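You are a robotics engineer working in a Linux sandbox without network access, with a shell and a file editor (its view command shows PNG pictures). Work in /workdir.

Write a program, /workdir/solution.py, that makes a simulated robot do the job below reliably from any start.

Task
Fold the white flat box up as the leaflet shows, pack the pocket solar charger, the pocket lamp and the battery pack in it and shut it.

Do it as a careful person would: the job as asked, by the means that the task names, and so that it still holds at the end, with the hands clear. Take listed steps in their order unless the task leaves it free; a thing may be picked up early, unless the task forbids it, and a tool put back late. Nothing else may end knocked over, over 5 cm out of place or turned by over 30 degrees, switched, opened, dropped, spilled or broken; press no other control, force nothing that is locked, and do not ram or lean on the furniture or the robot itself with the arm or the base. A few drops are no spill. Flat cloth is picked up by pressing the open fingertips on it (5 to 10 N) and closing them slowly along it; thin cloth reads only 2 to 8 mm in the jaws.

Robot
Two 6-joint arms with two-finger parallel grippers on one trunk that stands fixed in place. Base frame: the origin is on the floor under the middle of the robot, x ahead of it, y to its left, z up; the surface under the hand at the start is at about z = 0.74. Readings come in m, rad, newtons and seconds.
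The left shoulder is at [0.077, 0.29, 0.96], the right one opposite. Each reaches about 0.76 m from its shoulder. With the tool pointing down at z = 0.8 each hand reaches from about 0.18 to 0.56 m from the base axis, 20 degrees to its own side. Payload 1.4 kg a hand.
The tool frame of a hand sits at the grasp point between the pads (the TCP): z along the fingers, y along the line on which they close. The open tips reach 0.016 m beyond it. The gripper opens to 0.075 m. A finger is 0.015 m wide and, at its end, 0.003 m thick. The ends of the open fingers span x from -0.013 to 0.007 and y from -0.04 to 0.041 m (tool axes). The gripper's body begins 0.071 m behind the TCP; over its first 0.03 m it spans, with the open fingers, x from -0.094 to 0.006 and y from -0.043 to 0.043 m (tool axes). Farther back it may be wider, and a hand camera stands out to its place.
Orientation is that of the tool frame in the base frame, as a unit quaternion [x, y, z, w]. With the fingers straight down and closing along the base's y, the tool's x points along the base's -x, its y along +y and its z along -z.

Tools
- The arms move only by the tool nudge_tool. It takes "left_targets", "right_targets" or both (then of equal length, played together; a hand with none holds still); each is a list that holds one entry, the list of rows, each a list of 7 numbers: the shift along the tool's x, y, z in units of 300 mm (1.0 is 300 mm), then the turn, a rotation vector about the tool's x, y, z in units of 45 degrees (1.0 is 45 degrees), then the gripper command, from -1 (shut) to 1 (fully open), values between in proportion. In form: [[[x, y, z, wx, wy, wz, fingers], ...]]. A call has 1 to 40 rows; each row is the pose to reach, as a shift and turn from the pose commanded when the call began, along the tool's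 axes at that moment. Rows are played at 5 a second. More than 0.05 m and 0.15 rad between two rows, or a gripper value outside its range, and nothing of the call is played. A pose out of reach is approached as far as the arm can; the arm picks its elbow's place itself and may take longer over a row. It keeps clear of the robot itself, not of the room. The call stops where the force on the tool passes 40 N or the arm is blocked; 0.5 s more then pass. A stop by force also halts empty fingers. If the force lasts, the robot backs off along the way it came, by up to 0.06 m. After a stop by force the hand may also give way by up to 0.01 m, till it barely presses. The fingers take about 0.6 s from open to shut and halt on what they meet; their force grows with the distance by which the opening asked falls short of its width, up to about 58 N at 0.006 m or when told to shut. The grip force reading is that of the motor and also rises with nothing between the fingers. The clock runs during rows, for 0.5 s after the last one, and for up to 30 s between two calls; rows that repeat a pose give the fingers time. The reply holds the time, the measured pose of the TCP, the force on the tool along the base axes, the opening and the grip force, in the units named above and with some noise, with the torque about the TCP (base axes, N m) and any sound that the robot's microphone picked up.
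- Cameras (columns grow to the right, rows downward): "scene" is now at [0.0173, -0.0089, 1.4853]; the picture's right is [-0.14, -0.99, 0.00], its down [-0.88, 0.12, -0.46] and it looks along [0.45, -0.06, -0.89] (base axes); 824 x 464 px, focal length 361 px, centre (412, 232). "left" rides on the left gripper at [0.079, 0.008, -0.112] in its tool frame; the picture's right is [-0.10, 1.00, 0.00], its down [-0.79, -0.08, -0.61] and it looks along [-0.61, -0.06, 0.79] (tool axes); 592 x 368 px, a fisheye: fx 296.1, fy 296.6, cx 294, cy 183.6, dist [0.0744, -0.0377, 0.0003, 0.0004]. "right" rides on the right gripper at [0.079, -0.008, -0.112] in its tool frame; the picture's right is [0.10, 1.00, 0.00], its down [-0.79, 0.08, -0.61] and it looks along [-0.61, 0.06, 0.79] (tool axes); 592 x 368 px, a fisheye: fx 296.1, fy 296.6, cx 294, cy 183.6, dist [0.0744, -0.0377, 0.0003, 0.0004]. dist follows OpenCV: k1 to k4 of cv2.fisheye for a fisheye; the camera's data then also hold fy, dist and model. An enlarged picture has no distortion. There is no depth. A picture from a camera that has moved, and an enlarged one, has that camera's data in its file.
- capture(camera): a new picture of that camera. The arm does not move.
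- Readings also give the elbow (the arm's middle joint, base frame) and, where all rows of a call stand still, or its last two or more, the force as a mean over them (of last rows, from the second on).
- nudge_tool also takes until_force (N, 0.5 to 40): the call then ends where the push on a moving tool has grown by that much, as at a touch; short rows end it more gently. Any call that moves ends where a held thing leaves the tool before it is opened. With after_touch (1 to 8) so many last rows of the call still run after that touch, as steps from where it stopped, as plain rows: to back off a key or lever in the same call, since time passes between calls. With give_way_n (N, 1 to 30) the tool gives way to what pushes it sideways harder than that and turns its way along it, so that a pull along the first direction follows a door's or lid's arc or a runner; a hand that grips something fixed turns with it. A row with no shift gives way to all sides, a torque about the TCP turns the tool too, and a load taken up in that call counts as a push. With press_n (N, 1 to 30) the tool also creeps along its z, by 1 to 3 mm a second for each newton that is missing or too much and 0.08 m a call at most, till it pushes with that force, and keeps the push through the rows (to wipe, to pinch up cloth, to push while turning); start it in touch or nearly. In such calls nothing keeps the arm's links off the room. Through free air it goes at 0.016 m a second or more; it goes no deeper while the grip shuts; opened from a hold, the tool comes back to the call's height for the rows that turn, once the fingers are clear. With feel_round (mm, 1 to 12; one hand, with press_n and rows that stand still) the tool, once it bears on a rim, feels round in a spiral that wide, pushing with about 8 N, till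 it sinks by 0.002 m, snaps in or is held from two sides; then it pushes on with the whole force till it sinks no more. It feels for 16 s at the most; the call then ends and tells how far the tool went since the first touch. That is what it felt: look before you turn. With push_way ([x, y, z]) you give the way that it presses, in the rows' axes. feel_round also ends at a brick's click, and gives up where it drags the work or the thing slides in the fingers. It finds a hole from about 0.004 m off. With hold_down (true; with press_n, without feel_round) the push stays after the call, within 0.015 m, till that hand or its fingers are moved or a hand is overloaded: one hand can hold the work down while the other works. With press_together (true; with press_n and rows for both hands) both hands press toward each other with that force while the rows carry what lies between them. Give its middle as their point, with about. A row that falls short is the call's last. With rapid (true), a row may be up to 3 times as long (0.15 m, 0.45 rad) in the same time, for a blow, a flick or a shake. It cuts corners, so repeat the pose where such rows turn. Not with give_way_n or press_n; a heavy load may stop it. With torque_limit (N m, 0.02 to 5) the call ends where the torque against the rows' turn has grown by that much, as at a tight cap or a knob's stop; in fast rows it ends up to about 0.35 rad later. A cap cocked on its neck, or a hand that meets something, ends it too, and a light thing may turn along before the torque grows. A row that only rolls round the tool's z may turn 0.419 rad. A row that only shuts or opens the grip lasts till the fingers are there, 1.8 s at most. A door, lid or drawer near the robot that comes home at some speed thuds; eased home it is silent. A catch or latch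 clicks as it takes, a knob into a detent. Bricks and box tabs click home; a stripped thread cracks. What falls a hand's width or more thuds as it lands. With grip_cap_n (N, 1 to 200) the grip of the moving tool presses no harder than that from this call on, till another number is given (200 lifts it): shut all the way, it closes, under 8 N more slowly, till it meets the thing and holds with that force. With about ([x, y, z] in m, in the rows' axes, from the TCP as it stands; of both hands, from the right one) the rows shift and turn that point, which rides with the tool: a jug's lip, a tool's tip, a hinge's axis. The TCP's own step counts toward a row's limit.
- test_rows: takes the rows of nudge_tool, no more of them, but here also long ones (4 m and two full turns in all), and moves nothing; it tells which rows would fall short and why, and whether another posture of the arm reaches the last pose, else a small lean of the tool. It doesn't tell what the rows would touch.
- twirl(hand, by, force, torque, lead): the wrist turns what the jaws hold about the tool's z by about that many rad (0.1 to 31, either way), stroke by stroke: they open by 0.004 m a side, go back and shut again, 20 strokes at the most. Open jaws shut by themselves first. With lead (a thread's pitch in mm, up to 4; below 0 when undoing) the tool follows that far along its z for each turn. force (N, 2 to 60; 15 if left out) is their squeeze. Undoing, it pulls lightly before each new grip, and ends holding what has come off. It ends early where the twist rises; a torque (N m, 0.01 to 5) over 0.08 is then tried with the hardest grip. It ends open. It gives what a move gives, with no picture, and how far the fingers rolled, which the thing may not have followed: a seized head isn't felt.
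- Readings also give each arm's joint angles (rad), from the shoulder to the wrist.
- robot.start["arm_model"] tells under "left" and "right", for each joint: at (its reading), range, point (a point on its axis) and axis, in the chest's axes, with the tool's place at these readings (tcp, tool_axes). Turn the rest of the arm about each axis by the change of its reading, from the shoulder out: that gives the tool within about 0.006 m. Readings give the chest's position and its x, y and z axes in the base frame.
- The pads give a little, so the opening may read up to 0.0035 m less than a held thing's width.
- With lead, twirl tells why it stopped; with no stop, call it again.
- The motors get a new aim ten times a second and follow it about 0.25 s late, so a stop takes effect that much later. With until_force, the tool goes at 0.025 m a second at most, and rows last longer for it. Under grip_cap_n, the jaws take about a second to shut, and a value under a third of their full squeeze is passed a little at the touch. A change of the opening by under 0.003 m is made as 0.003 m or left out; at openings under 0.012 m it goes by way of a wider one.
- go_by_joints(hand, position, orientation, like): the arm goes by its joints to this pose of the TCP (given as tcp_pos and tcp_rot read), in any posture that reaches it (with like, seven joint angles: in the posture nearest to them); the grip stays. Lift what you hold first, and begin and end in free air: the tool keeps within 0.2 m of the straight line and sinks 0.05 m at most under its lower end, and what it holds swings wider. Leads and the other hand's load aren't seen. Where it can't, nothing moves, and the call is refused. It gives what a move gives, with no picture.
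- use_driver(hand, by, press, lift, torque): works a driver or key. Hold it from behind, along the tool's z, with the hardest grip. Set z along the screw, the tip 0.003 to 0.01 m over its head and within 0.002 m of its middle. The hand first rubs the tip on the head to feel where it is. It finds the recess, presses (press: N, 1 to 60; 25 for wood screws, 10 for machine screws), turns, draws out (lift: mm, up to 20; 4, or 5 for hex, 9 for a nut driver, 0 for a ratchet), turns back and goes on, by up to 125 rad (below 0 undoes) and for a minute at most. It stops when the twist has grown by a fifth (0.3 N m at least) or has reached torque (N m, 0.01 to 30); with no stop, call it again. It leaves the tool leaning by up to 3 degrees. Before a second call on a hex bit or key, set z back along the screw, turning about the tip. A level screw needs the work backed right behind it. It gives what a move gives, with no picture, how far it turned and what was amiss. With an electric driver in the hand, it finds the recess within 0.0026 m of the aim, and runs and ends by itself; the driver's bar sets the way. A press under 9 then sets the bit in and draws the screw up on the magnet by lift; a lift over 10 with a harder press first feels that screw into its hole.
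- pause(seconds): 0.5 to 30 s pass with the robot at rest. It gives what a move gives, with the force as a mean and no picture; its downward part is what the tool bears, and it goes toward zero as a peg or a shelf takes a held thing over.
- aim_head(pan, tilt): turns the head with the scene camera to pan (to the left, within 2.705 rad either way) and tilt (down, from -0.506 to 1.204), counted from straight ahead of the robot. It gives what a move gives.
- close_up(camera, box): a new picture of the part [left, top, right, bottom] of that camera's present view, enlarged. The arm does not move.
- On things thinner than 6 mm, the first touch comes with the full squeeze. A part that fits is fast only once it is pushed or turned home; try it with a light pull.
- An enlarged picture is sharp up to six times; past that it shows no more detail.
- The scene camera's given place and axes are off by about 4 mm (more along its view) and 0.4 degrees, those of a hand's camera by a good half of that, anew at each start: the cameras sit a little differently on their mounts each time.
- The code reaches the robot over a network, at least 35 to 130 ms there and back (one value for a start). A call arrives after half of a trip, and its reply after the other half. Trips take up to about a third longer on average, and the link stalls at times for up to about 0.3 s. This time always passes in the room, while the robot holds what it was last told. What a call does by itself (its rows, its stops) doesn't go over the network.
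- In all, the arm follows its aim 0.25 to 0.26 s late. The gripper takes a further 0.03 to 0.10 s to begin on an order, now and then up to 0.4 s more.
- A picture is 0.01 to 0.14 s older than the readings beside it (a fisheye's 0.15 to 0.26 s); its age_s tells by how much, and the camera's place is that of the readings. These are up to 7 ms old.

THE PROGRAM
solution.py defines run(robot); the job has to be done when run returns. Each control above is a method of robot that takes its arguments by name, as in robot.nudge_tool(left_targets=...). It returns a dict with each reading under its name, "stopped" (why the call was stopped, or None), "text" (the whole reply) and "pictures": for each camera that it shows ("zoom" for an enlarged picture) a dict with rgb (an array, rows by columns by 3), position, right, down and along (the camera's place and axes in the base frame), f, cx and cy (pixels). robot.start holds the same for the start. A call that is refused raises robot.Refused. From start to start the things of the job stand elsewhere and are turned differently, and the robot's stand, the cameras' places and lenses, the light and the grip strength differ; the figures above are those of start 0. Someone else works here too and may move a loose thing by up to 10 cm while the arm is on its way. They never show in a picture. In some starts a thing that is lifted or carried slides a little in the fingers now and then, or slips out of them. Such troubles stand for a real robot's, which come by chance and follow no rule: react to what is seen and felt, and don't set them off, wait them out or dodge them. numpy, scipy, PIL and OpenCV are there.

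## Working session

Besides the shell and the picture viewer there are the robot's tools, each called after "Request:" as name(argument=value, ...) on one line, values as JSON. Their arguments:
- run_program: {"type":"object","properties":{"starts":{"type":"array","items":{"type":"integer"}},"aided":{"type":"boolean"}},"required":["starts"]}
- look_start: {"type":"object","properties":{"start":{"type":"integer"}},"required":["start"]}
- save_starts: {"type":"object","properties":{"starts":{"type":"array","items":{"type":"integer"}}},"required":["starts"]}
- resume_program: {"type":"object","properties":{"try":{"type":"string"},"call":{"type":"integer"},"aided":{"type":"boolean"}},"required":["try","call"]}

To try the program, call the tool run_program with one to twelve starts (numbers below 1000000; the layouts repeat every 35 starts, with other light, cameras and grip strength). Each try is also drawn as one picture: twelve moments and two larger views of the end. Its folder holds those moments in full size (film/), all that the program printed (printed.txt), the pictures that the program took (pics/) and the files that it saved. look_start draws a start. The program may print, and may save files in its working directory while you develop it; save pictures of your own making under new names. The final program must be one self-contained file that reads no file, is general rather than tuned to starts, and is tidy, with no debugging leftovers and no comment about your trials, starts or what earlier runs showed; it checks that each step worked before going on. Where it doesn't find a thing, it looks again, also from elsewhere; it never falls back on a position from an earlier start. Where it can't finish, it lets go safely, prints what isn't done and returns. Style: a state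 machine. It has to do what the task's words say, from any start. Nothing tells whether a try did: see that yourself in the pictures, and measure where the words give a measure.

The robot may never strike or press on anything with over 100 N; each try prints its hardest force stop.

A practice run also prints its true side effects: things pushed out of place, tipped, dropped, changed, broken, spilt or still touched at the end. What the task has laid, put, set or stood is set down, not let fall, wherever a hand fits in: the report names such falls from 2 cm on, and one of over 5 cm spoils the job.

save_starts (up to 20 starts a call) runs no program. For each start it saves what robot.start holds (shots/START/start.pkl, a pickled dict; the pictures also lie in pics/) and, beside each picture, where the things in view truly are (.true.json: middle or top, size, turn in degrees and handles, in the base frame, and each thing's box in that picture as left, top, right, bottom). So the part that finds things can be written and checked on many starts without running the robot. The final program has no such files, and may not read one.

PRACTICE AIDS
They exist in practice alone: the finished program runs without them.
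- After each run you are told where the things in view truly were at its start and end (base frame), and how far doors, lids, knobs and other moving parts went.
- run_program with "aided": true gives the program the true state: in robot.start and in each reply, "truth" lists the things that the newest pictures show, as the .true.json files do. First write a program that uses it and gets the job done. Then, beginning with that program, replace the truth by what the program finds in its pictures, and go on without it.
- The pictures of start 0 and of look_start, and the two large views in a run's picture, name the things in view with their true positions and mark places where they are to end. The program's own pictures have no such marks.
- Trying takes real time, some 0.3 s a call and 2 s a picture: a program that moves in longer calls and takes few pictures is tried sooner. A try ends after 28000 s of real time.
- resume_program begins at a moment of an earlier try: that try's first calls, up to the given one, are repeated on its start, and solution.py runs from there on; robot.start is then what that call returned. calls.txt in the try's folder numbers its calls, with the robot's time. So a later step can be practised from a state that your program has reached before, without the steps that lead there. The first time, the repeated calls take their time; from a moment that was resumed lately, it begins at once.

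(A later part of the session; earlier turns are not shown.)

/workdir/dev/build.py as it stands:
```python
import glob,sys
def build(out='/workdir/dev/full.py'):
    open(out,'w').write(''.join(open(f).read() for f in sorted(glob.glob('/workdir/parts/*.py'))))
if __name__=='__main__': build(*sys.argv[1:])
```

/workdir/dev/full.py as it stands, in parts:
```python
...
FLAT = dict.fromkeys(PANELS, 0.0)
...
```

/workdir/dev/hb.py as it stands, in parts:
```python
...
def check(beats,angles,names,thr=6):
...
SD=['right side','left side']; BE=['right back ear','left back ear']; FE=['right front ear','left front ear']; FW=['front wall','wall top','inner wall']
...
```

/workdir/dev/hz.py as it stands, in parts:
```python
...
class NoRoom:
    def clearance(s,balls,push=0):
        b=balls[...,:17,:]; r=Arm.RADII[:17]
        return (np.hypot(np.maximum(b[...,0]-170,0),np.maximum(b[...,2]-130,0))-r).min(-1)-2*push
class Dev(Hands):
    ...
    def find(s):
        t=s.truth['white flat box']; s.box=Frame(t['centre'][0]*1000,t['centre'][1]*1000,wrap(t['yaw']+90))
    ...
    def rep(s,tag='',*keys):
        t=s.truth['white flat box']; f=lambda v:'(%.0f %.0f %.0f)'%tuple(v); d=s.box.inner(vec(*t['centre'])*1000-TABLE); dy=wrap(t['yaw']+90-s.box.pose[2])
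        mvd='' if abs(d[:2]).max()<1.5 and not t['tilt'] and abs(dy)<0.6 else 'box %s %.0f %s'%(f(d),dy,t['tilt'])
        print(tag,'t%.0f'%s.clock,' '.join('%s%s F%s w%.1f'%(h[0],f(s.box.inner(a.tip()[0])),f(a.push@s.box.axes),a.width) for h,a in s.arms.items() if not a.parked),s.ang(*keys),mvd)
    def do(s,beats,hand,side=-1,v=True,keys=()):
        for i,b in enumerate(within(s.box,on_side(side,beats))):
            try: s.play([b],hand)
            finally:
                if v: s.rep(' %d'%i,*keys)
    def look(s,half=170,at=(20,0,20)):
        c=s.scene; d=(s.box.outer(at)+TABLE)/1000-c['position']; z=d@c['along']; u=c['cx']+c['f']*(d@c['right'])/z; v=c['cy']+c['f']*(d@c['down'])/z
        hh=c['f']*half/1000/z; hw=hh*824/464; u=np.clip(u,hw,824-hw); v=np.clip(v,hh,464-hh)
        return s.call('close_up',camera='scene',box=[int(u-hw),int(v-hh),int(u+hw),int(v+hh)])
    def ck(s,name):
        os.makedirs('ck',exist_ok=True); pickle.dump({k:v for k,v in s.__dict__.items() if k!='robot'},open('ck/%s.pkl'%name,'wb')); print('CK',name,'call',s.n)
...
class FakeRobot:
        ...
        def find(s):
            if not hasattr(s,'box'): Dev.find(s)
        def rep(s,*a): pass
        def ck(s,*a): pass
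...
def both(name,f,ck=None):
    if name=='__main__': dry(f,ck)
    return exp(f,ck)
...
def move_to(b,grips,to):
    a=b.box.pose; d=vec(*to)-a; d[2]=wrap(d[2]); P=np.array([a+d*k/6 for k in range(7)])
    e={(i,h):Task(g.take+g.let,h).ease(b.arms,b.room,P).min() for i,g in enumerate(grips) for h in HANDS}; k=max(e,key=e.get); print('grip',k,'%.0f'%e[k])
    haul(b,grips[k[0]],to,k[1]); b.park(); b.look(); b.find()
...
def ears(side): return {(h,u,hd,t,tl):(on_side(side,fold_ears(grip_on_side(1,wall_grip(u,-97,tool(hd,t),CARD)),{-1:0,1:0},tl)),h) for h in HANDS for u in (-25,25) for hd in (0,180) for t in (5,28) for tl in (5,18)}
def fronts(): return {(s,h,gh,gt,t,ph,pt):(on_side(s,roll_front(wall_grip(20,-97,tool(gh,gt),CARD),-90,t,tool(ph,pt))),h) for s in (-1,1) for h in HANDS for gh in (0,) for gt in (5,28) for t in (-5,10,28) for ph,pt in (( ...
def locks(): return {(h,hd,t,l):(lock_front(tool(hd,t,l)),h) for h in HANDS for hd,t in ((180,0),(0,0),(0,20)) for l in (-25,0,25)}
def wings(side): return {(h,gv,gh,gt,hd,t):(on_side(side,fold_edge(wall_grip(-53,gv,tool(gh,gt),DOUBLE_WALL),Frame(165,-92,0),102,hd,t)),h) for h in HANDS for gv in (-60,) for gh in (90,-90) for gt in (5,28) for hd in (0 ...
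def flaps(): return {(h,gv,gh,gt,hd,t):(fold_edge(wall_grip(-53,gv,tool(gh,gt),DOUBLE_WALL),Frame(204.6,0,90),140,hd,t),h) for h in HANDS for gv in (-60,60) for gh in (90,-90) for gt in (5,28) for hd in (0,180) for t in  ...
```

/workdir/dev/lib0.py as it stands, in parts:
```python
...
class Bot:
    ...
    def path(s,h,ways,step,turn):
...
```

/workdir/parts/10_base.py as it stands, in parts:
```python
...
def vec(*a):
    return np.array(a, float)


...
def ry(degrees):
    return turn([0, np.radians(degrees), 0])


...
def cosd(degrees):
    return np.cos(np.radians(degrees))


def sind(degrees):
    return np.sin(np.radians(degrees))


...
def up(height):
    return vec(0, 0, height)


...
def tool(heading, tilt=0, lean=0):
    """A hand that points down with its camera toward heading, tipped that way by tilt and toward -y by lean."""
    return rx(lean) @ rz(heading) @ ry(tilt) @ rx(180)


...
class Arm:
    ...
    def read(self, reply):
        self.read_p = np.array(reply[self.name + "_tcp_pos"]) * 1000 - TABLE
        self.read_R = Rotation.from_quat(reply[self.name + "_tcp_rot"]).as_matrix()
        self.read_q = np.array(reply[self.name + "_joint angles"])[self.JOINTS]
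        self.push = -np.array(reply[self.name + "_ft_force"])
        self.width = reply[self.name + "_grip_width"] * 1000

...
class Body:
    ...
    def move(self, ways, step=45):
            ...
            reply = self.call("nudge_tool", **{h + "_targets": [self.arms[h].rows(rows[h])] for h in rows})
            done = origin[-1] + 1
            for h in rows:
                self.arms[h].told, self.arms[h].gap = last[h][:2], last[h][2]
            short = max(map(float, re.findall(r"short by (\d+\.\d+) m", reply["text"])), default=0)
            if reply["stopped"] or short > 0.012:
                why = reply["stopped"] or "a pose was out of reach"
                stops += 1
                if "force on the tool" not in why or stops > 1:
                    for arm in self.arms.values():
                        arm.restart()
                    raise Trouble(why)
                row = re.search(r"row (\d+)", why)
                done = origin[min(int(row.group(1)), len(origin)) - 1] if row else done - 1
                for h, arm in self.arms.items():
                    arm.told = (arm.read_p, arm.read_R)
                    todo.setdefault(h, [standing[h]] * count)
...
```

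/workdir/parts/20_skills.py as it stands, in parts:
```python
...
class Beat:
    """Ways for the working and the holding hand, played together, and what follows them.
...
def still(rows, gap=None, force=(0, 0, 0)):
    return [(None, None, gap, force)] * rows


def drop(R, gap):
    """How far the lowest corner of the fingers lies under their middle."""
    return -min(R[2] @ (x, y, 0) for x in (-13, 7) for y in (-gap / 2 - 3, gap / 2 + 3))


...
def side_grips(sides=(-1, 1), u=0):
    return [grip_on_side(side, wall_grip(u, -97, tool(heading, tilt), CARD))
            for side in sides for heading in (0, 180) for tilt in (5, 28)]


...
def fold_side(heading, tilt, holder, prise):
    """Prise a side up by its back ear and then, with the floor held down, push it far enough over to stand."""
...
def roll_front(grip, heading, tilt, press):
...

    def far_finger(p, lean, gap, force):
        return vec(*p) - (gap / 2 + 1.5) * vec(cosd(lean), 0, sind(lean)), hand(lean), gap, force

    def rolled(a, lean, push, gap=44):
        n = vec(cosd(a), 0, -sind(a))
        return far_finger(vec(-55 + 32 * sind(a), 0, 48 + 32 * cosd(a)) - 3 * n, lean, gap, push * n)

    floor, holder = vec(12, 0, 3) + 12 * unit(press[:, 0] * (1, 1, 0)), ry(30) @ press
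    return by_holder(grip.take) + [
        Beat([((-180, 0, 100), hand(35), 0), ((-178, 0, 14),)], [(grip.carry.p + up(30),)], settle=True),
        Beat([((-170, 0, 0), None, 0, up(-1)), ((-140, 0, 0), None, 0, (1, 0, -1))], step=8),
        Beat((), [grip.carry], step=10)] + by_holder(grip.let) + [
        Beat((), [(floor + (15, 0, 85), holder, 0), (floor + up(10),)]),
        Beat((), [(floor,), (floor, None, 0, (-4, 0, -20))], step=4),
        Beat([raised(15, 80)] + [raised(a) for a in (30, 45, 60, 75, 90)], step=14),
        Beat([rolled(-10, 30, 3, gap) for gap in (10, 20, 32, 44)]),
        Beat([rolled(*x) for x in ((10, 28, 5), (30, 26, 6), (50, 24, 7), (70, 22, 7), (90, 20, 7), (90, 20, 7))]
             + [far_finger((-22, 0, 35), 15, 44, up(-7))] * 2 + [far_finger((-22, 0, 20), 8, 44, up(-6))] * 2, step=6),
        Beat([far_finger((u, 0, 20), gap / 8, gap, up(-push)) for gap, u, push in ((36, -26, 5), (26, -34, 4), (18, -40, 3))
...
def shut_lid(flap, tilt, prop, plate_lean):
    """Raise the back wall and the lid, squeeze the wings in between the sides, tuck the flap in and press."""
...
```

View /workdir/pics/b.png

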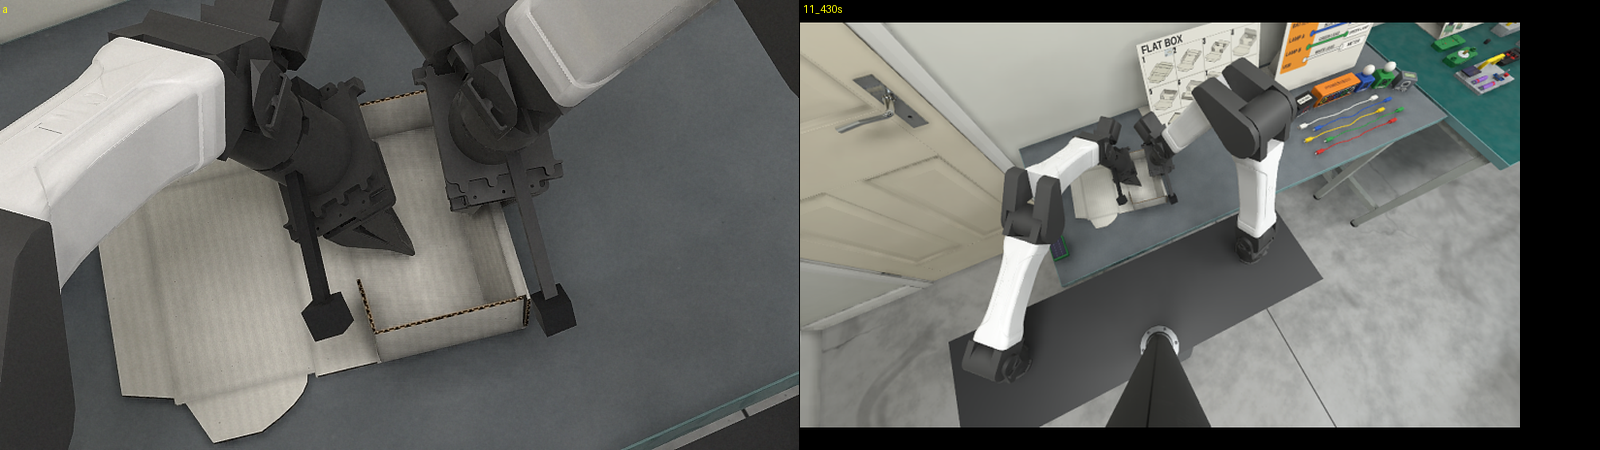

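```bash
cd /workdir; grep -il "click" runs/0[1-8]*/printed.txt | head -20; for r in $(grep -il "click" runs/0[1-8]*/printed.txt | tail -2); do echo == $r; grep -B14 -A3 -i "click" $r | cut -c1-200 | head -50; done; grep -l "iw\|inner" dev/e*.py | tr '\n' ' '; grep -ln "def rolled\|def roll\|def front" dev/*.py
```

```text
runs/038_start63/printed.txt
== runs/038_start63/printed.txt
fw 90 wt 76 iw 103 rfe 90 rs 89 lfe 90 bw 0 ls 89 rbe 74 lbe 76 lid 0 rw 0 lw 0 fl 0
above (-48 -5 51) F (0 -0 -1) fw 90 wt 76 iw 103 rfe 90 rs 89 
 TEXT heard: click, click
5 (-47 -7 47) F (-1 -0 -6) fw 89 wt 81 iw 98 rfe 90 rs 89 
10 (-47 -7 46) F (0 -1 -11) fw 89 wt 81 iw 98 rfe 90 rs 89 
15 (-46 -7 45) F (1 1 -15) fw 89 wt 82 iw 98 rfe 90 rs 89 
dev/e20.py dev/e21.py dev/e23.py dev/e24.py dev/e25.py dev/e26.py dev/e27.py dev/e28.py dev/e29.py dev/full.py
dev/hz.py
dev/plan1.py
dev/plan2.py
```

```bash
cd /workdir; for i in 24 25 26 27; do echo "# e$i"; cat dev/e$i.py | cut -c1-260; done; for r in 036 037; do echo == $r; cut -c1-170 runs/${r}_start63/printed.txt | tail -16; done
```

```text
# e24
import sys; sys.path.insert(0,'/workdir/dev')
from sk import *
W=lambda lean,roll=0:ry(-lean)@rx(roll)@rz(90)@DOWN
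def f(b):
    b.find(); h='left'; K=('fw','wt','iw','rfe','rs'); go=lambda w,**kw:b.go(h,w,**kw); v=-8
    b.go('right',[((-59,-64,90),W(0),30),((-59,-64,28),),(None,None,0),(),(),()]); b.go('right',[((-59,-64,54),)],step=10)
    R=W(35); go([((-175,v,100),R,0),((-170,v,10),)]); b.look(); print([(k,b.box.local(vec(*b.truth[k]['centre'])*1000)) for k in ('inner wall','white flat box')],b.ang(*K))
    go([((-165,v,0),R,0,(0,0,-1)),((-140,v,0),R,0,(1,0,-1))],step=8); b.rep(h,'under',*K)
    b.go('right',[((-59,-64,30),),(),(None,None,30),(),(),((-59,-64,90),)],step=12)
    press(b,'right',(32,-8,3),ry(35)@rx(10)@rz(90)@DOWN,(-4,0,-20)); b.look(); b.rep(h,'held',*K); b.ck('under')
    def arc(a,f=3,r=78,R=W(30)):
        n=vec(sind(a),0,cosd(a)); return (vec(-56.5-r*cosd(a),v,1.5+r*sind(a))-n*4,R,0,n*f)
    go([arc(15,r=80),arc(30),arc(45)],step=12); b.rep(h,'up',*K)
    go([arc(60),arc(75),arc(90)],step=15); b.rep(h,'up',*K); b.look(); b.ck('up')
    go([arc(100,7)],step=8); b.rep(h,'more',*K)
    def top(a,f=8,r=31):
        n=vec(cosd(a),0,-sind(a)); return (vec(-55+r*sind(a),v,50+r*cosd(a))-n*4,W(30-a/8),0,n*f)
    for a in (30,50,70,90,110): go([top(a)],step=8); b.rep(h,a,*K)
    b.look(); b.wait(5); go([((-30,v,80),W(10))]); b.rep(h,'off',*K); b.look(); b.ck('over')
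run=exp(f,'032_start63:B')
# e25
import sys; sys.path.insert(0,'/workdir/dev')
from sk import *
W=lambda lean,roll=0:ry(-lean)@rx(roll)@rz(90)@DOWN
def f(b):
    b.find(); h='left'; K=('fw','wt','iw','rfe','rs'); go=lambda w,**kw:b.go(h,w,**kw); v=-3
    def far(p,lean,gap,F): return (vec(*p)-(gap/2+1.5)*vec(cosd(lean),0,sind(lean)),W(lean),gap,F)
    def top(a,lean,f,r=32,gap=44):
        n=vec(cosd(a),0,-sind(a)); return far(vec(-55+r*sind(a),v,48+r*cosd(a))-n*3,lean,gap,n*f)
    go([top(-10,30,3,gap=g) for g in (10,20,32,44)]); b.rep(h,'open',*K)
    go([top(a,l,f) for a,l,f in ((10,28,5),(30,26,6),(50,24,7),(70,22,7))],step=8); b.rep(h,70,*K)
    go([top(90,20,7)],step=8); b.rep(h,90,*K)
    go([far((-22,v,35),15,44,(0,0,-7))],step=6); b.rep(h,'z35',*K)
    go([far((-22,v,20),8,44,(0,0,-6))],step=6); b.rep(h,'z20',*K); b.look()
    for g,u,fz in ((36,-26,-5),(26,-34,-4),(16,-42,-2)): go([far((u,v,20),g/8,g,(0,0,fz)),(None,None,None,(0,0,fz))]); b.rep(h,g,*K)
    go([((-53,v,20),W(0),0),(),(),()]); b.rep(h,b.arms[h].width,*K); b.look(); b.wait(2)
    go([(None,None,36),(),()]); b.rep(h,'open',*K); go([((-53,v,90),)]); leave(b,'right'); park(b,h); park(b,'right'); b.look(); print(b.ang()); b.ck('front')
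run=exp(f,'033_start63:up')
# e26
import sys; sys.path.insert(0,'/workdir/dev')
from sk import *
W=lambda lean,roll=0:ry(-lean)@rx(roll)@rz(90)@DOWN
def f(b):
    b.find(); h='left'; K=('fw','wt','iw','rfe','rs'); go=lambda w,**kw:b.go(h,w,**kw); v=-3
    def far(p,lean,gap,F): return (vec(*p)-(gap/2+1.5)*vec(cosd(lean),0,sind(lean)),W(lean),gap,F)
    def top(a,lean,f,r=32,gap=44):
        n=vec(cosd(a),0,-sind(a)); return far(vec(-55+r*sind(a),v,48+r*cosd(a))-n*3,lean,gap,n*f)
    go([top(-10,30,3,gap=g) for g in (10,20,32,44)]); b.rep(h,'open',*K)
    go([top(a,l,f) for a,l,f in ((10,28,5),(30,26,6),(50,24,7),(70,22,7))],step=8); b.rep(h,70,*K)
    go([top(90,20,7)],step=8); b.rep(h,90,*K)
    go([far((-22,v,35),15,44,(0,0,-7))],step=6); b.rep(h,'z35',*K)
    go([far((-22,v,20),8,44,(0,0,-6))],step=6); b.rep(h,'z20',*K); b.look()
    for g,u,fz in ((36,-26,-5),(26,-34,-4),(18,-40,-2)): go([far((u,v,20),g/8,g,(0,0,fz))])
    b.ck('half')
    def rep(t):
        r=b.call('pause',seconds=2); print(r['left_gripper_force'],end=' '); b.rep(h,'%s w%.1f'%(t,b.arms[h].width),*K)
    go([((-47,v,14),W(0),22),((-47,v,8),W(0),22)]); rep('low')
    for g in (18,14): go([((-58+g/2,v,8),W(0),g)]); rep(g)
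    go([((-52,v,8),W(0),0),(),(),()]); rep('shut'); rep('wait'); b.look(70,(-50,50,15))
    go([((-52,v,8),W(10),0)]); rep('back'); go([((-52,v,8),W(-8),0)]); rep('fwd')
    go([((-52,v,8),W(0),0,(0,0,-15))]); rep('down'); b.look(70,(-50,50,15))
    go([(),(None,None,36),(),()]); b.rep(h,'open',*K); go([((-53,v,90),)]); leave(b,'right'); park(b,h); park(b,'right'); b.look(); print(b.ang()); b.ck('front')
run=exp(f,'033_start63:up')
# e27
import sys; sys.path.insert(0,'/workdir/dev')
from sk import *
W=lambda lean,roll=0:ry(-lean)@rx(roll)@rz(90)@DOWN
def f(b):
    b.find(); h='left'; K=('fw','wt','iw','rfe','rs'); go=lambda w,**kw:b.go(h,w,**kw); v=-3
    def far(p,lean,gap,F): return (vec(*p)-(gap/2+1.5)*vec(cosd(lean),0,sind(lean)),W(lean),gap,F)
    def top(a,lean,f,r=32,gap=44):
        n=vec(cosd(a),0,-sind(a)); return far(vec(-55+r*sind(a),v,48+r*cosd(a))-n*3,lean,gap,n*f)
    go([top(-10,30,3,gap=g) for g in (10,20,32,44)]); b.rep(h,'open',*K)
    go([top(a,l,f) for a,l,f in ((10,28,5),(30,26,6),(50,24,7),(70,22,7))],step=8); b.rep(h,70,*K)
    go([top(90,20,7)],step=8); b.rep(h,90,*K)
    go([far((-22,v,35),15,44,(0,0,-7))],step=6); b.rep(h,'z35',*K)
    go([far((-21,v,20),8,44,(0,0,-6)),far((-18,v,9),4,44,(0,0,-6))],step=6); b.rep(h,'z9',*K); go([far((-18,v,7),2,44,(0,0,-6))],step=6); b.rep(h,'z9',*K)
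    def rep(t):
        r=b.call('pause',seconds=1); print(r['left_gripper_force'],end=' '); b.rep(h,'%s w%.1f'%(t,b.arms[h].width),*K); return r
    for g in (34,26,20,16): go([((-59+g/2,v,7),W(0),g,(0,0,-3))]); rep(g)
    go([((-53,v,7),W(0),0,(0,0,-3)),(None,None,None,(0,0,-3))]); rep('shut')
    go([(),(None,None,30),(),()]); b.rep(h,'open',*K); go([((-53,v,65),),(None,W(0),0),(),()]); b.ck('pinched')
    go([((-51,v,50),)])
    for F in (10,20,30): go([((-51,v,47),None,None,(0,0,-F))],step=4); r=rep(F)
    print(r['text'][-400:],list(r))
    leave(b,h); leave(b,'right'); park(b,h); park(b,'right'); b.look(); print(b.ang()); b.ck('front')
run=exp(f,'033_start63:up')
== 036
CK pinched call 110
45.9 10 w0.0 (-56 -3 43) F (-0 -2 -10) fw 90 wt 70 iw 108 rfe 90 rs 88 box (4 -1 1) 0 0
46.2 20 w0.0 (-105 -6 -1) F (5 -2 -4) fw 7 wt 57 iw 62 rfe 78 rs 86 box (4 -1 1) 0 0
46.3 30 w0.0 (-105 -7 -3) F (3 -4 -12) fw 6 wt 59 iw 62 rfe 78 rs 86 box (4 -1 1) 0 0
t_force: [0.7, -2.2, 19.8]
right_mean force: [0.32, -1.93, 19.7]
right_wrist_torque: [0.12, 0.06, 0.01]
right_grip_width: 0.0
right_gripper_force: 45.9
right_joint angles: [0.318, 0.627, 0.0, 2.166, -0.042, 1.056, 0.463]
right_elbow: [0.226, -0.2449, 1.174]
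chest position: [-0.0003, 0.0001, 0.96]
chest axes: [[1.0, 0.0, 0.0003], [0.0, 1.0, 0.0], [-0.0003, 0.0, 1.0]]
head pan, tilt: [-0.429, 1.201] ['stopped', 'text', 'clock', 'left_tcp_pos', 'left_tcp_rot', 'left_ft_force', 'left_mean force', 'left_wrist_torque', 'left_grip_width', '
fw 32 wt 52 iw 58 rfe 78 rs 84 lfe 78 bw 0 ls 84 rbe 74 lbe 76 lid -0 rw 0 lw 0 fl 0
CK front call 122
== 037
above (-49 -1 55) F (0 0 -2) fw 50 wt 52 iw 63 rfe 83 rs 85 
5 (-46 -1 49) F (-0 -0 -4) fw 53 wt 53 iw 67 rfe 86 rs 88 
10 (-44 -2 45) F (-0 0 -9) fw 55 wt 53 iw 69 rfe 88 rs 90 
15 (-43 -3 44) F (-1 -0 -14) fw 55 wt 51 iw 72 rfe 88 rs 90 
20 (-42 -4 42) F (-1 -1 -18) fw 56 wt 50 iw 73 rfe 88 rs 90 
25 (-42 -5 41) F (-1 -0 -23) fw 56 wt 50 iw 73 rfe 88 rs 90 
30 (-42 -6 39) F (-1 -1 -26) fw 56 wt 50 iw 73 rfe 88 rs 91 
off (-49 -2 53) F (-1 0 -0) fw 52 wt 50 iw 66 rfe 84 rs 86 
fw 50 wt 50 iw 63 rfe 83 rs 86 lfe 82 bw 0 ls 84 rbe 74 lbe 76 lid -0 rw 0 lw 0 fl 0
CK front call 133
```

```bash
cd /workdir; for i in 28 29; do echo "# e$i"; cat dev/e$i.py | cut -c1-260; done; for r in 034 035 036 038; do echo == $r; cut -c1-150 runs/${r}_start63/printed.txt | grep -v "^right_\|^left_\|^chest" | head -22; done
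```

```text
# e28
import sys; sys.path.insert(0,'/workdir/dev')
from sk import *
def f(b):
    b.find(); h='left'; K=('fw','wt','iw','rfe','rs'); go=lambda w,**kw:b.go(h,w,**kw); v=-3
    def rep(t):
        r=b.call('pause',seconds=1); b.rep(h,t,*K); return r
    leave(b,'right'); park(b,'right')
    go([((-50,v,70),DOWN)]); go([((-50,v,52),)]); rep('above')
    for F in (5,10,15,20,25,30): go([((-50,v,48),None,None,(F/12,0,-F))],step=4); r=rep(F)
    b.wait(5); go([((-50,v,48),),((-50,v,55),)]); rep('off'); leave(b,h); park(b,h); b.look(); print(b.ang()); b.ck('front')
run=exp(f,'036_start63:pinched')
# e29
import sys; sys.path.insert(0,'/workdir/dev')
from sk import *
def f(b):
    b.find(); h='left'; K=('fw','wt','iw','rfe','rs'); go=lambda w,**kw:b.go(h,w,**kw); v=-3
    def rep(t):
        r=b.call('pause',seconds=1); b.rep(h,t,*K); return r
    b.wait(20); print(b.ang())
    go([((-50,v,90),DOWN,0)]); go([((-50,v,52),)]); rep('above')
    for F in (5,10,15,20,25,30): go([((-50,v,48),None,None,(F/12,0,-F))],step=4); r=rep(F)
    b.wait(5); go([((-50,v,48),),((-50,v,55),)]); rep('off'); leave(b,h); park(b,h); b.look(); print(b.ang()); b.ck('front')
run=exp(f,'035_start63:front')
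== 034
open (-72 -3 76) F (1 -0 -1) fw 89 wt 6 iw 5 rfe 89 rs 79 
70 (-39 -4 54) F (-1 0 -6) fw 93 wt 49 iw 13 rfe 104 rs 79 
90 (-40 -4 44) F (0 2 -6) fw 88 wt 69 iw 13 rfe 99 rs 84 
z35 (-42 -5 28) F (1 1 -6) fw 87 wt 98 iw 14 rfe 90 rs 90 
z20 (-42 -4 19) F (0 1 -4) fw 88 wt 98 iw 31 rfe 90 rs 90 
36 (-41 -4 18) F (0 1 -4) fw 88 wt 98 iw 36 rfe 90 rs 90 
26 (-46 -3 18) F (1 0 -3) fw 88 wt 98 iw 49 rfe 90 rs 90 
16 (-48 -5 18) F (2 3 -0) fw 89 wt 97 iw 62 rfe 90 rs 90 
17.2 (-48 -4 21) F (3 1 0) fw 88 wt 88 iw 74 rfe 90 rs 90 box (0 0 3) 0 2
open (-48 -4 21) F (0 1 -3) fw 87 wt 82 iw 61 rfe 89 rs 90 
fw 49 wt 55 iw 41 rfe 83 rs 85 lfe 82 bw 0 ls 84 rbe 74 lbe 76 lid -0 rw 0 lw 0 fl 0
CK front call 109
== 035
open (-73 -3 76) F (1 0 -1) fw 89 wt 6 iw 6 rfe 89 rs 79 
70 (-39 -4 54) F (-1 0 -6) fw 93 wt 49 iw 13 rfe 105 rs 79 
90 (-40 -4 43) F (-0 1 -5) fw 88 wt 71 iw 13 rfe 98 rs 85 
z35 (-43 -3 27) F (1 1 -6) fw 87 wt 98 iw 14 rfe 90 rs 90 
z20 (-42 -4 20) F (0 1 -5) fw 88 wt 98 iw 30 rfe 90 rs 90 
CK half call 100
3.9 low w20.2 (-47 -3 19) F (1 1 -5) fw 90 wt 97 iw 59 rfe 90 rs 90 
13.1 18 w19.4 (-47 -3 20) F (-0 -0 -6) fw 90 wt 97 iw 61 rfe 90 rs 90 
31.5 14 w17.6 (-49 -2 20) F (1 -0 -5) fw 90 wt 90 iw 70 rfe 90 rs 90 
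59.8 shut w8.4 (-53 -3 20) F (0 -0 -4) fw 90 wt 73 iw 107 rfe 90 rs 89 
59.8 wait w8.4 (-53 -3 20) F (0 1 -4) fw 90 wt 73 iw 107 rfe 90 rs 89 
60.4 back w10.6 (-53 -1 20) F (-2 -2 -6) fw 90 wt 67 iw 110 rfe 90 rs 89 
59.7 fwd w9.0 (-51 -3 25) F (4 2 -5) fw 91 wt 78 iw 102 rfe 90 rs 89 box (0 0 4) 0 3
60.2 down w8.4 (-54 -3 17) F (-1 -1 -17) fw 90 wt 76 iw 105 rfe 90 rs 89 
open (-52 -2 16) F (0 0 -1) fw 90 wt 76 iw 103 rfe 90 rs 89 
fw 90 wt 76 iw 103 rfe 90 rs 89 lfe 90 bw 0 ls 89 rbe 74 lbe 76 lid 0 rw 0 lw 0 fl 0
CK front call 123
== 036
open (-72 -3 76) F (1 -0 -1) fw 89 wt 6 iw 5 rfe 89 rs 79 
70 (-39 -4 54) F (-1 0 -6) fw 93 wt 49 iw 13 rfe 105 rs 79 
90 (-39 -4 44) F (-1 -1 -5) fw 89 wt 70 iw 13 rfe 99 rs 85 
z35 (-42 -4 27) F (0 0 -5) fw 87 wt 98 iw 15 rfe 90 rs 90 
z9 (-37 -7 1) F (1 2 -2) fw 88 wt 97 iw 30 rfe 90 rs 90 
z9 (-37 -6 0) F (0 1 -3) fw 88 wt 97 iw 28 rfe 90 rs 90 
33.5 34 w38.8 (-39 -7 2) F (3 1 -2) fw 84 wt 71 iw 63 rfe 89 rs 89 box (0 0 2) 0 1
 STOP 100 stopped in row 1 (left hand): the held thing left the tool; the commanded pose is now the 
0.7 26 w26.0 (-45 -4 2) F (-1 0 -0) fw 88 wt 74 iw 87 rfe 89 rs 89 box (4 -1 1) 0 0
1.8 20 w20.4 (-46 -4 2) F (-2 -1 -1) fw 88 wt 74 iw 91 rfe 90 rs 89 box (4 -1 1) 0 0
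7.4 16 w15.6 (-48 -4 2) F (-0 -1 -2) fw 89 wt 73 iw 98 rfe 90 rs 89 box (4 -1 1) 0 0
23.6 shut w8.8 (-52 -3 2) F (-2 -1 -2) fw 90 wt 71 iw 110 rfe 90 rs 88 box (4 -1 1) 0 0
open (-55 -3 5) F (-1 1 -0) fw 90 wt 70 iw 109 rfe 90 rs 88 box (4 -1 1) 0 0
CK pinched call 110
45.9 10 w0.0 (-56 -3 43) F (-0 -2 -10) fw 90 wt 70 iw 108 rfe 90 rs 88 box (4 -1 1) 0 0
46.2 20 w0.0 (-105 -6 -1) F (5 -2 -4) fw 7 wt 57 iw 62 rfe 78 rs 86 box (4 -1 1) 0 0
46.3 30 w0.0 (-105 -7 -3) F (3 -4 -12) fw 6 wt 59 iw 62 rfe 78 rs 86 box (4 -1 1) 0 0
t_force: [0.7, -2.2, 19.8]
head pan, tilt: [-0.429, 1.201] ['stopped', 'text', 'clock', 'left_tcp_pos', 'left_tcp_rot', 'left_ft_force', 'left_mean force', 'left_wrist_torque', 
fw 32 wt 52 iw 58 rfe 78 rs 84 lfe 78 bw 0 ls 84 rbe 74 lbe 76 lid -0 rw 0 lw 0 fl 0
CK front call 122
== 038
fw 90 wt 76 iw 103 rfe 90 rs 89 lfe 90 bw 0 ls 89 rbe 74 lbe 76 lid 0 rw 0 lw 0 fl 0
above (-48 -5 51) F (0 -0 -1) fw 90 wt 76 iw 103 rfe 90 rs 89 
 TEXT heard: click, click
5 (-47 -7 47) F (-1 -0 -6) fw 89 wt 81 iw 98 rfe 90 rs 89 
10 (-47 -7 46) F (0 -1 -11) fw 89 wt 81 iw 98 rfe 90 rs 89 
15 (-46 -7 45) F (1 1 -15) fw 89 wt 82 iw 98 rfe 90 rs 89 
20 (-45 -8 43) F (-0 -1 -18) fw 90 wt 86 iw 94 rfe 90 rs 89 
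25 (-45 -8 42) F (-1 -0 -23) fw 90 wt 90 iw 89 rfe 90 rs 89 
30 (-45 -11 39) F (-0 -0 -27) fw 90 wt 91 iw 88 rfe 90 rs 89 
off (-48 -5 53) F (-1 -1 -0) fw 89 wt 91 iw 88 rfe 90 rs 89 
fw 89 wt 91 iw 88 rfe 90 rs 89 lfe 90 bw -0 ls 89 rbe 74 lbe 76 lid 0 rw 0 lw 0 fl 0
CK front call 145
```

```bash
cd /workdir; python3 - <<'E'
s=open('parts/10_base.py').read()
s=s.replace('''if "force on the tool" not in why or stops > 1:''','''if not re.search("force on the tool|left the tool", why) or stops > 1:''')
open('parts/10_base.py','w').write(s)
E
python3 dev/build.py
cat > solution.py <<'E'
import sys; sys.path.insert(0,'/workdir/dev')
from hz import *
K=('fw','wt','iw','rfe','lfe')
def f(b):
    b.find()
    move_to(b,side_grips(),(430,-170,85))
    F=fronts(); k=(1,'right',0,28,28,-90,5); beats,h=F[k]
    b.do(beats[:11],h,keys=K,v=False); b.rep('z20',*K); b.ck('z20')
    hand=lambda lean:ry(-lean)@tool(-90,28); low=4+drop(hand(0),0)
    def far(p,lean,gap,force): return vec(*p)-(gap/2+1.5)*vec(cosd(lean),0,sind(lean)),hand(lean),gap,force
    D=lambda *w,**kw:b.do([Beat(w,**kw)],h,side=1,keys=K)
    D(far((-18,0,low+2),4,44,up(-5)),far((-18,0,low),2,44,up(-4)),step=6)
    for g in (34,26,20,16,13,11,10,9,8,0): D(*[((-58+g/2,0,low),hand(0),g,up(-4))]*3,wait=0.5)
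    D(*still(3,30),wait=3); D(((-50,0,90),)); b.look(); b.rep('up',*K)
run=both(__name__,f,'095_start63:ears')
E
python3 solution.py
```

```text
grip (6, 'right') 20
dry end 192 seconds 69.4
```

Request:
resume_program(try="095_start63", call=160, aided=true)

```text
start 63: the program ran to its end; ended at 410 s after 21 calls; force stops 2, the hardest at 40 N; side effects: pk box left side is still touched; picture: runs/098_start63/film.png
truly, at the start (base frame, m): white flat box middle [0.378, -0.088, 0.741], turned -90.0 degrees; pocket solar charger middle [0.356, 0.105, 0.748], turned 56.0 degrees; white flat box inside top [0.38, -0.088, 0.743], turned -90.0 degrees; pocket lamp middle [0.453, 0.107, 0.749], turned -126.0 degrees; battery pack middle [0.548, 0.113, 0.749], turned -26.0 degrees; white flat box front wall middle [0.299, -0.088, 0.741], turned to -0.0 degrees (shut 90.0, open 0.0); white flat box wall top middle [0.273, -0.088, 0.741], turned to -0.0 degrees (shut 90.0, open 0.0); white flat box inner wall middle [0.248, -0.088, 0.741], turned to -0.0 degrees (shut 90.0, open 0.0); white flat box right front ear middle [0.297, -0.207, 0.741], turned to -0.0 degrees (shut 90.0, open 0.0); white flat box right side middle [0.378, -0.207, 0.741], turned to 0.0 degrees (shut 90.0, open 0.0); white flat box left front ear middle [0.297, 0.031, 0.741], turned to -0.0 degrees (shut 90.0, open 0.0); white flat box back wall middle [0.458, -0.088, 0.741], turned to -0.0 degrees (shut 90.0, open 0.0); white flat box left side middle [0.378, 0.031, 0.741], turned to 0.0 degrees (shut 90.0, open 0.0); white flat box right back ear middle [0.457, -0.207, 0.741], turned to 0.0 degrees (shut 90.0, open 0.0); white flat box left back ear middle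 [0.457, 0.031, 0.741], turned to 0.0 degrees (shut 90.0, open 0.0); white flat box lid middle [0.532, -0.088, 0.741], turned to -0.0 degrees (shut 90.0, open 0.0)
truly, at the end (base frame, m): white flat box middle [0.427, -0.169, 0.758], turned -5.0 degrees; pocket solar charger middle [0.319, 0.172, 0.748], turned 90.0 degrees; white flat box inside top [0.427, -0.167, 0.759], turned -5.0 degrees; pocket lamp middle [0.408, 0.175, 0.749], turned -90.0 degrees; battery pack middle [0.533, 0.131, 0.749], turned -58.0 degrees; white flat box left side middle [0.332, -0.16, 0.793], turned to 82.5 degrees (shut 90.0, open 0.0); white flat box inner wall middle [0.415, -0.299, 0.757], turned to -0.0 degrees (shut 90.0, open 0.0); white flat box left back ear middle [0.362, -0.109, 0.793], turned to 87.4 degrees (shut 90.0, open 0.0); white flat box wall top middle [0.418, -0.273, 0.757], turned to 0.0 degrees (shut 90.0, open 0.0); white flat box left front ear middle [0.355, -0.217, 0.792], turned to 87.7 degrees (shut 90.0, open 0.0); white flat box front wall middle [0.42, -0.248, 0.757], turned to 0.2 degrees (shut 90.0, open 0.0); white flat box back wall middle [0.434, -0.09, 0.758], turned to -0.1 degrees (shut 90.0, open 0.0); white flat box left lid wing middle [0.334, -0.004, 0.772], turned to 0.3 degrees (shut 90.0, open 0.0); white flat box right front ear middle [0.497, -0.23, 0.775], turned to 87.3 degrees (shut 90.0, open 0.0); white flat box lid middle [0.44, -0.016, 0.758], turned to 0.0 degrees (shut 90.0, open 0.0); white flat box right back ear middle [0.509, -0.122, 0.774], turned to 87.8 degrees (shut 90.0, open 0.0)
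truly, parts that move: white flat box front wall turns from 90 (shut) to 0 (open) degrees: -0 at the start, -0 to 0.2 on the way, 0.2 at the end; white flat box wall top turns from 90 (shut) to 0 (open) degrees: -0 at the start, -0 to -0 on the way, 0 at the end; white flat box inner wall turns from 90 (shut) to 0 (open) degrees: -0 at the start, -0 to -0 on the way, -0 at the end; white flat box right front ear turns from 90 (shut) to 0 (open) degrees: -0 at the start, -0 to 87.4 on the way, 87.3 at the end; white flat box right side turns from 90 (shut) to 0 (open) degrees: 0 at the start, 0 to 80.9 on the way, 80.8 at the end; white flat box left front ear turns from 90 (shut) to 0 (open) degrees: -0 at the start, -0 to 87.8 on the way, 87.7 at the end; white flat box back wall turns from 90 (shut) to 0 (open) degrees: -0 at the start, -0.2 to -0 on the way, -0.1 at the end; white flat box left side turns from 90 (shut) to 0 (open) degrees: 0 at the start, 0 to 89.8 on the way, 82.5 at the end
grip (6, 'right') 20
hauled t384 r(-3 96 101) F(1 -0 1) w35.8 rfe 87 rs 81 lfe 88 ls 82 rbe 88 lbe 88 box (-2 -0 2) 0 0
 STOP 179 stopped in row 6 (right hand): the force on the tool passed its limit at 40 N (the reading
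 STOP 180 stopped in row 2 (right hand): the force on the tool passed its limit at 40 N (the reading
TROUBLE at call 180 stopped in row 2 (right hand): the force on the tool passed its limit at 40 N (the readings are from after the stop); the commanded pose is now the measured one
```

```bash
cd /workdir; python3 - <<'E'
s=open('dev/hz.py').read()
s=s.replace("return (np.hypot(np.maximum(b[...,0]-170,0),np.maximum(b[...,2]-130,0))-r).min(-1)-2*push","return np.minimum((np.hypot(np.maximum(b[...,0]-170,0),np.maximum(b[...,2]-130,0))-r).min(-1)-2*push,2*(b[...,4:8,2].min(-1)-6))")
s=s.replace("for t in (-5,10,28) for ph","for t in (-5,8,20) for ph")
open('dev/hz.py','w').write(s)
s=open('parts/20_skills.py').read()
s=s.replace('''        Beat([((-170, 0, 0), None, 0, up(-1)), ((-140, 0, 0), None, 0, (1, 0, -1))], step=8),''','''        Beat([((-170, 0, graze), None, 0, up(-1)), ((-140, 0, graze), None, 0, (1, 0, -1))], step=8),''')
s=s.replace('''ry(30) @ press
''','''ry(30) @ press
    graze = drop(hand(35), 0) - 3
''')
open('parts/20_skills.py','w').write(s)
s=open('solution.py').read()
s=s.replace("(1,'right',0,28,28,-90,5)","(1,'right',0,28,20,-90,5)").replace("tool(-90,28)","tool(-90,20)")
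open('solution.py','w').write(s)
E
python3 dev/build.py; python3 solution.py; cd dev; python3 -c "
from hb import *
for k,(b,h) in {**wings(-1),**flaps()}.items():
    if h=='left' and k[1:4]==(-60,90,28): print(k,check(b,A3,SD+BE))
print(check(fold_side(0,36,0,True),FLAT,[]),check(fold_side(0,22,90,True),FLAT,[]))
for t in (10,25): print(check(shut_lid(78,t,13,35),A3,SD+BE+FW))
"
```

```text
grip (6, 'right') 20
  ! call 176 left margin 16 x -45 [ 411.6 -174.9   24.1] [46.  61.1 64.7 20.5 71.6 51.3]
dry end 192 seconds 70.2
('left', -60, 90, 28, 0, 5) {}
('left', -60, 90, 28, 0, 20) {}
('left', -60, 90, 28, 0, 35) {}
('left', -60, 90, 28, 180, 5) {}
('left', -60, 90, 28, 180, 20) {}
('left', -60, 90, 28, 180, 35) {}
{} {}
{'hold:front wall': (np.float64(5.9), 1), 'hold:wall top': (np.float64(5.4), 1)}
{'hold:front wall': (np.float64(5.9), 1), 'hold:wall top': (np.float64(5.4), 1)}
```

Request:
resume_program(try="095_start63", call=160, aided=true)

```text
start 63: the program ran to its end; ended at 467 s after 58 calls; force stops 2, the hardest at 40 N; side effects: pk box is still touched; picture: runs/099_start63/film.png
truly, at the start (base frame, m): white flat box middle [0.378, -0.088, 0.741], turned -90.0 degrees; pocket solar charger middle [0.356, 0.105, 0.748], turned 56.0 degrees; white flat box inside top [0.38, -0.088, 0.743], turned -90.0 degrees; pocket lamp middle [0.453, 0.107, 0.749], turned -126.0 degrees; battery pack middle [0.548, 0.113, 0.749], turned -26.0 degrees; white flat box front wall middle [0.299, -0.088, 0.741], turned to -0.0 degrees (shut 90.0, open 0.0); white flat box wall top middle [0.273, -0.088, 0.741], turned to -0.0 degrees (shut 90.0, open 0.0); white flat box inner wall middle [0.248, -0.088, 0.741], turned to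 -0.0 degrees (shut 90.0, open 0.0); white flat box right front ear middle [0.297, -0.207, 0.741], turned to -0.0 degrees (shut 90.0, open 0.0); white flat box right side middle [0.378, -0.207, 0.741], turned to 0.0 degrees (shut 90.0, open 0.0); white flat box left front ear middle [0.297, 0.031, 0.741], turned to -0.0 degrees (shut 90.0, open 0.0); white flat box back wall middle [0.458, -0.088, 0.741], turned to -0.0 degrees (shut 90.0, open 0.0); white flat box left side middle [0.378, 0.031, 0.741], turned to 0.0 degrees (shut 90.0, open 0.0); white flat box right back ear middle [0.457, -0.207, 0.741], turned to 0.0 degrees (shut 90.0, open 0.0); white flat box left back ear middle [0.457, 0.031, 0.741], turned to 0.0 degrees (shut 90.0, open 0.0); white flat box lid middle [0.532, -0.088, 0.741], turned to -0.0 degrees (shut 90.0, open 0.0)
truly, at the end (base frame, m): white flat box middle [0.431, -0.166, 0.741], turned -5.0 degrees; pocket solar charger middle [0.319, 0.172, 0.748], turned 90.0 degrees; white flat box inside top [0.431, -0.164, 0.743], turned -5.0 degrees; pocket lamp middle [0.408, 0.175, 0.749], turned -90.0 degrees; battery pack middle [0.535, 0.131, 0.749], turned -56.0 degrees; white flat box wall top middle [0.426, -0.219, 0.787], turned to 78.1 degrees (shut 90.0, open 0.0); white flat box inner wall middle [0.427, -0.215, 0.766], turned to 100.8 degrees (shut 90.0, open 0.0); white flat box left back ear middle [0.364, -0.105, 0.764], turned to 87.3 degrees (shut 90.0, open 0.0); white flat box front wall middle [0.426, -0.222, 0.764], turned to 89.5 degrees (shut 90.0, open 0.0); white flat box back wall middle [0.438, -0.087, 0.741], turned to 0.1 degrees (shut 90.0, open 0.0); white flat box left side middle [0.334, -0.157, 0.764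], turned to 88.6 degrees (shut 90.0, open 0.0); white flat box left front ear middle [0.358, -0.213, 0.765], turned to 89.6 degrees (shut 90.0, open 0.0); white flat box right side middle [0.528, -0.174, 0.764], turned to 88.6 degrees (shut 90.0, open 0.0); white flat box lid middle [0.444, -0.013, 0.742], turned to 0.0 degrees (shut 90.0, open 0.0); white flat box left lid wing middle [0.337, -0.001, 0.742], turned to 0.3 degrees (shut 90.0, open 0.0); white flat box right lid wing middle [0.552, -0.02, 0.742], turned to 0.4 degrees (shut 90.0, open 0.0)
truly, parts that move: white flat box front wall turns from 90 (shut) to 0 (open) degrees: -0 at the start, -0 to 91.6 on the way, 89.5 at the end; white flat box wall top turns from 90 (shut) to 0 (open) degrees: -0 at the start, -0 to 98.3 on the way, 78.1 at the end; white flat box inner wall turns from 90 (shut) to 0 (open) degrees: -0 at the start, -0 to 106.1 on the way, 100.8 at the end; white flat box right front ear turns from 90 (shut) to 0 (open) degrees: -0 at the start, -0 to 112.6 on the way, 89.6 at the end; white flat box right side turns from 90 (shut) to 0 (open) degrees: 0 at the start, 0 to 91.7 on the way, 88.6 at the end; white flat box left front ear turns from 90 (shut) to 0 (open) degrees: -0 at the start, -0 to 112.8 on the way, 89.6 at the end; white flat box back wall turns from 90 (shut) to 0 (open) degrees: -0 at the start, -0.2 to 0.7 on the way, 0.1 at the end; white flat box left side turns from 90 (shut) to 0 (open) degrees: 0 at the start, 0 to 91.7 on the way, 88.6 at the end
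r(-3 96 101) F(-0 -0 0) w36.0 rfe 87 rs 81 lfe 88 ls 82 rbe 88 lbe 88 
 STOP 179 stopped in row 6 (right hand): the force on the tool passed its limit at 40 N (the reading
z20 t428 l(11 17 -3) F(-2 1 -20) w0.0 r(-42 0 40) F(7 -6 -26) w43.6 fw 92 wt 70 iw 24 rfe 112 lfe 113 box (4 3 1) 0 0
CK z20 call 187
 0 t429 l(11 17 -3) F(-1 1 -20) w0.0 r(-43 1 38) F(6 -9 -30) w43.2 fw 92 wt 70 iw 26 rfe 113 lfe 113 box (5 3 1) 0 0
 STOP 189 stopped in row 3 (right hand): the force on the tool passed its limit at 40 N (the reading
 0 t432 l(11 18 -3) F(-2 0 -20) w0.0 r(-37 -3 2) F(0 1 -5) w34.6 fw 90 wt 98 iw 46 rfe 92 lfe 92 box (5 3 1) 0 0
 STOP 192 stopped in row 3 (right hand): the held thing left the tool; the commanded pose is now the
 0 t436 l(10 20 -4) F(-2 1 -20) w0.0 r(-43 -4 3) F(-1 1 -1) w25.4 fw 89 wt 97 iw 61 rfe 90 lfe 90 box (5 2 1) 0 0
 STOP 195 stopped in row 3 (right hand): the held thing left the tool; the commanded pose is now the
 0 t440 l(9 20 -4) F(-1 1 -20) w0.0 r(-45 -4 3) F(-1 1 -0) w19.8 fw 88 wt 77 iw 90 rfe 90 lfe 90 box (5 1 1) 0 0
 STOP 198 stopped in row 3 (right hand): the held thing left the tool; the commanded pose is now the
 0 t444 l(8 21 -4) F(-1 1 -20) w0.0 r(-47 -5 4) F(-1 2 0) w16.0 fw 89 wt 74 iw 98 rfe 90 lfe 90 box (5 0 1) 0 0
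 0 t446 l(8 21 -4) F(-1 1 -20) w0.0 r(-48 -5 4) F(0 2 -0) w13.6 fw 89 wt 71 iw 102 rfe 90 lfe 90 box (5 0 1) 0 0
 0 t448 l(8 21 -4) F(-2 0 -19) w0.0 r(-49 -5 4) F(-1 3 0) w11.6 fw 90 wt 70 iw 106 rfe 90 lfe 90 box (5 0 1) 0 0
 STOP 205 stopped in row 2 (right hand): the held thing left the tool; the commanded pose is now the
 0 t452 l(7 23 -3) F(-1 1 -20) w0.0 r(-49 -2 3) F(-2 2 0) w10.2 fw 90 wt 75 iw 104 rfe 90 lfe 90 box (5 -1 1) 0 0
 STOP 208 stopped in row 3 (right hand): the held thing left the tool; the commanded pose is now the
 0 t456 l(7 23 -4) F(1 -0 -20) w0.0 r(-50 -3 3) F(-3 2 1) w8.4 fw 90 wt 76 iw 104 rfe 90 lfe 90 box (6 -0 1) 0 0
 0 t459 l(6 24 -4) F(0 1 -19) w0.0 r(-50 -2 3) F(-3 3 0) w8.6 fw 90 wt 78 iw 103 rfe 90 lfe 90 box (5 -1 1) 0 0
 0 t461 l(6 24 -4) F(-0 1 -19) w0.0 r(-50 -2 3) F(-4 3 -1) w8.6 fw 90 wt 78 iw 103 rfe 90 lfe 90 box (5 -1 1) 0 0
 0 t466 l(6 24 -4) F(0 0 -20) w0.0 r(-59 0 5) F(-1 1 0) w29.6 fw 90 wt 78 iw 101 rfe 90 lfe 90 box (5 -1 1) 0 0
 0 t466 l(6 24 -4) F(-1 -0 -20) w0.0 r(-52 1 89) F(2 -2 0) w29.6 fw 90 wt 78 iw 101 rfe 90 lfe 90 box (5 -1 1) 0 0
up t0 l(6 24 -4) F(-1 -0 -20) w0.0 r(-52 1 89) F(2 -2 0) w29.6 fw 90 wt 78 iw 101 rfe 90 lfe 90 box (5 -1 1) 0 0
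```

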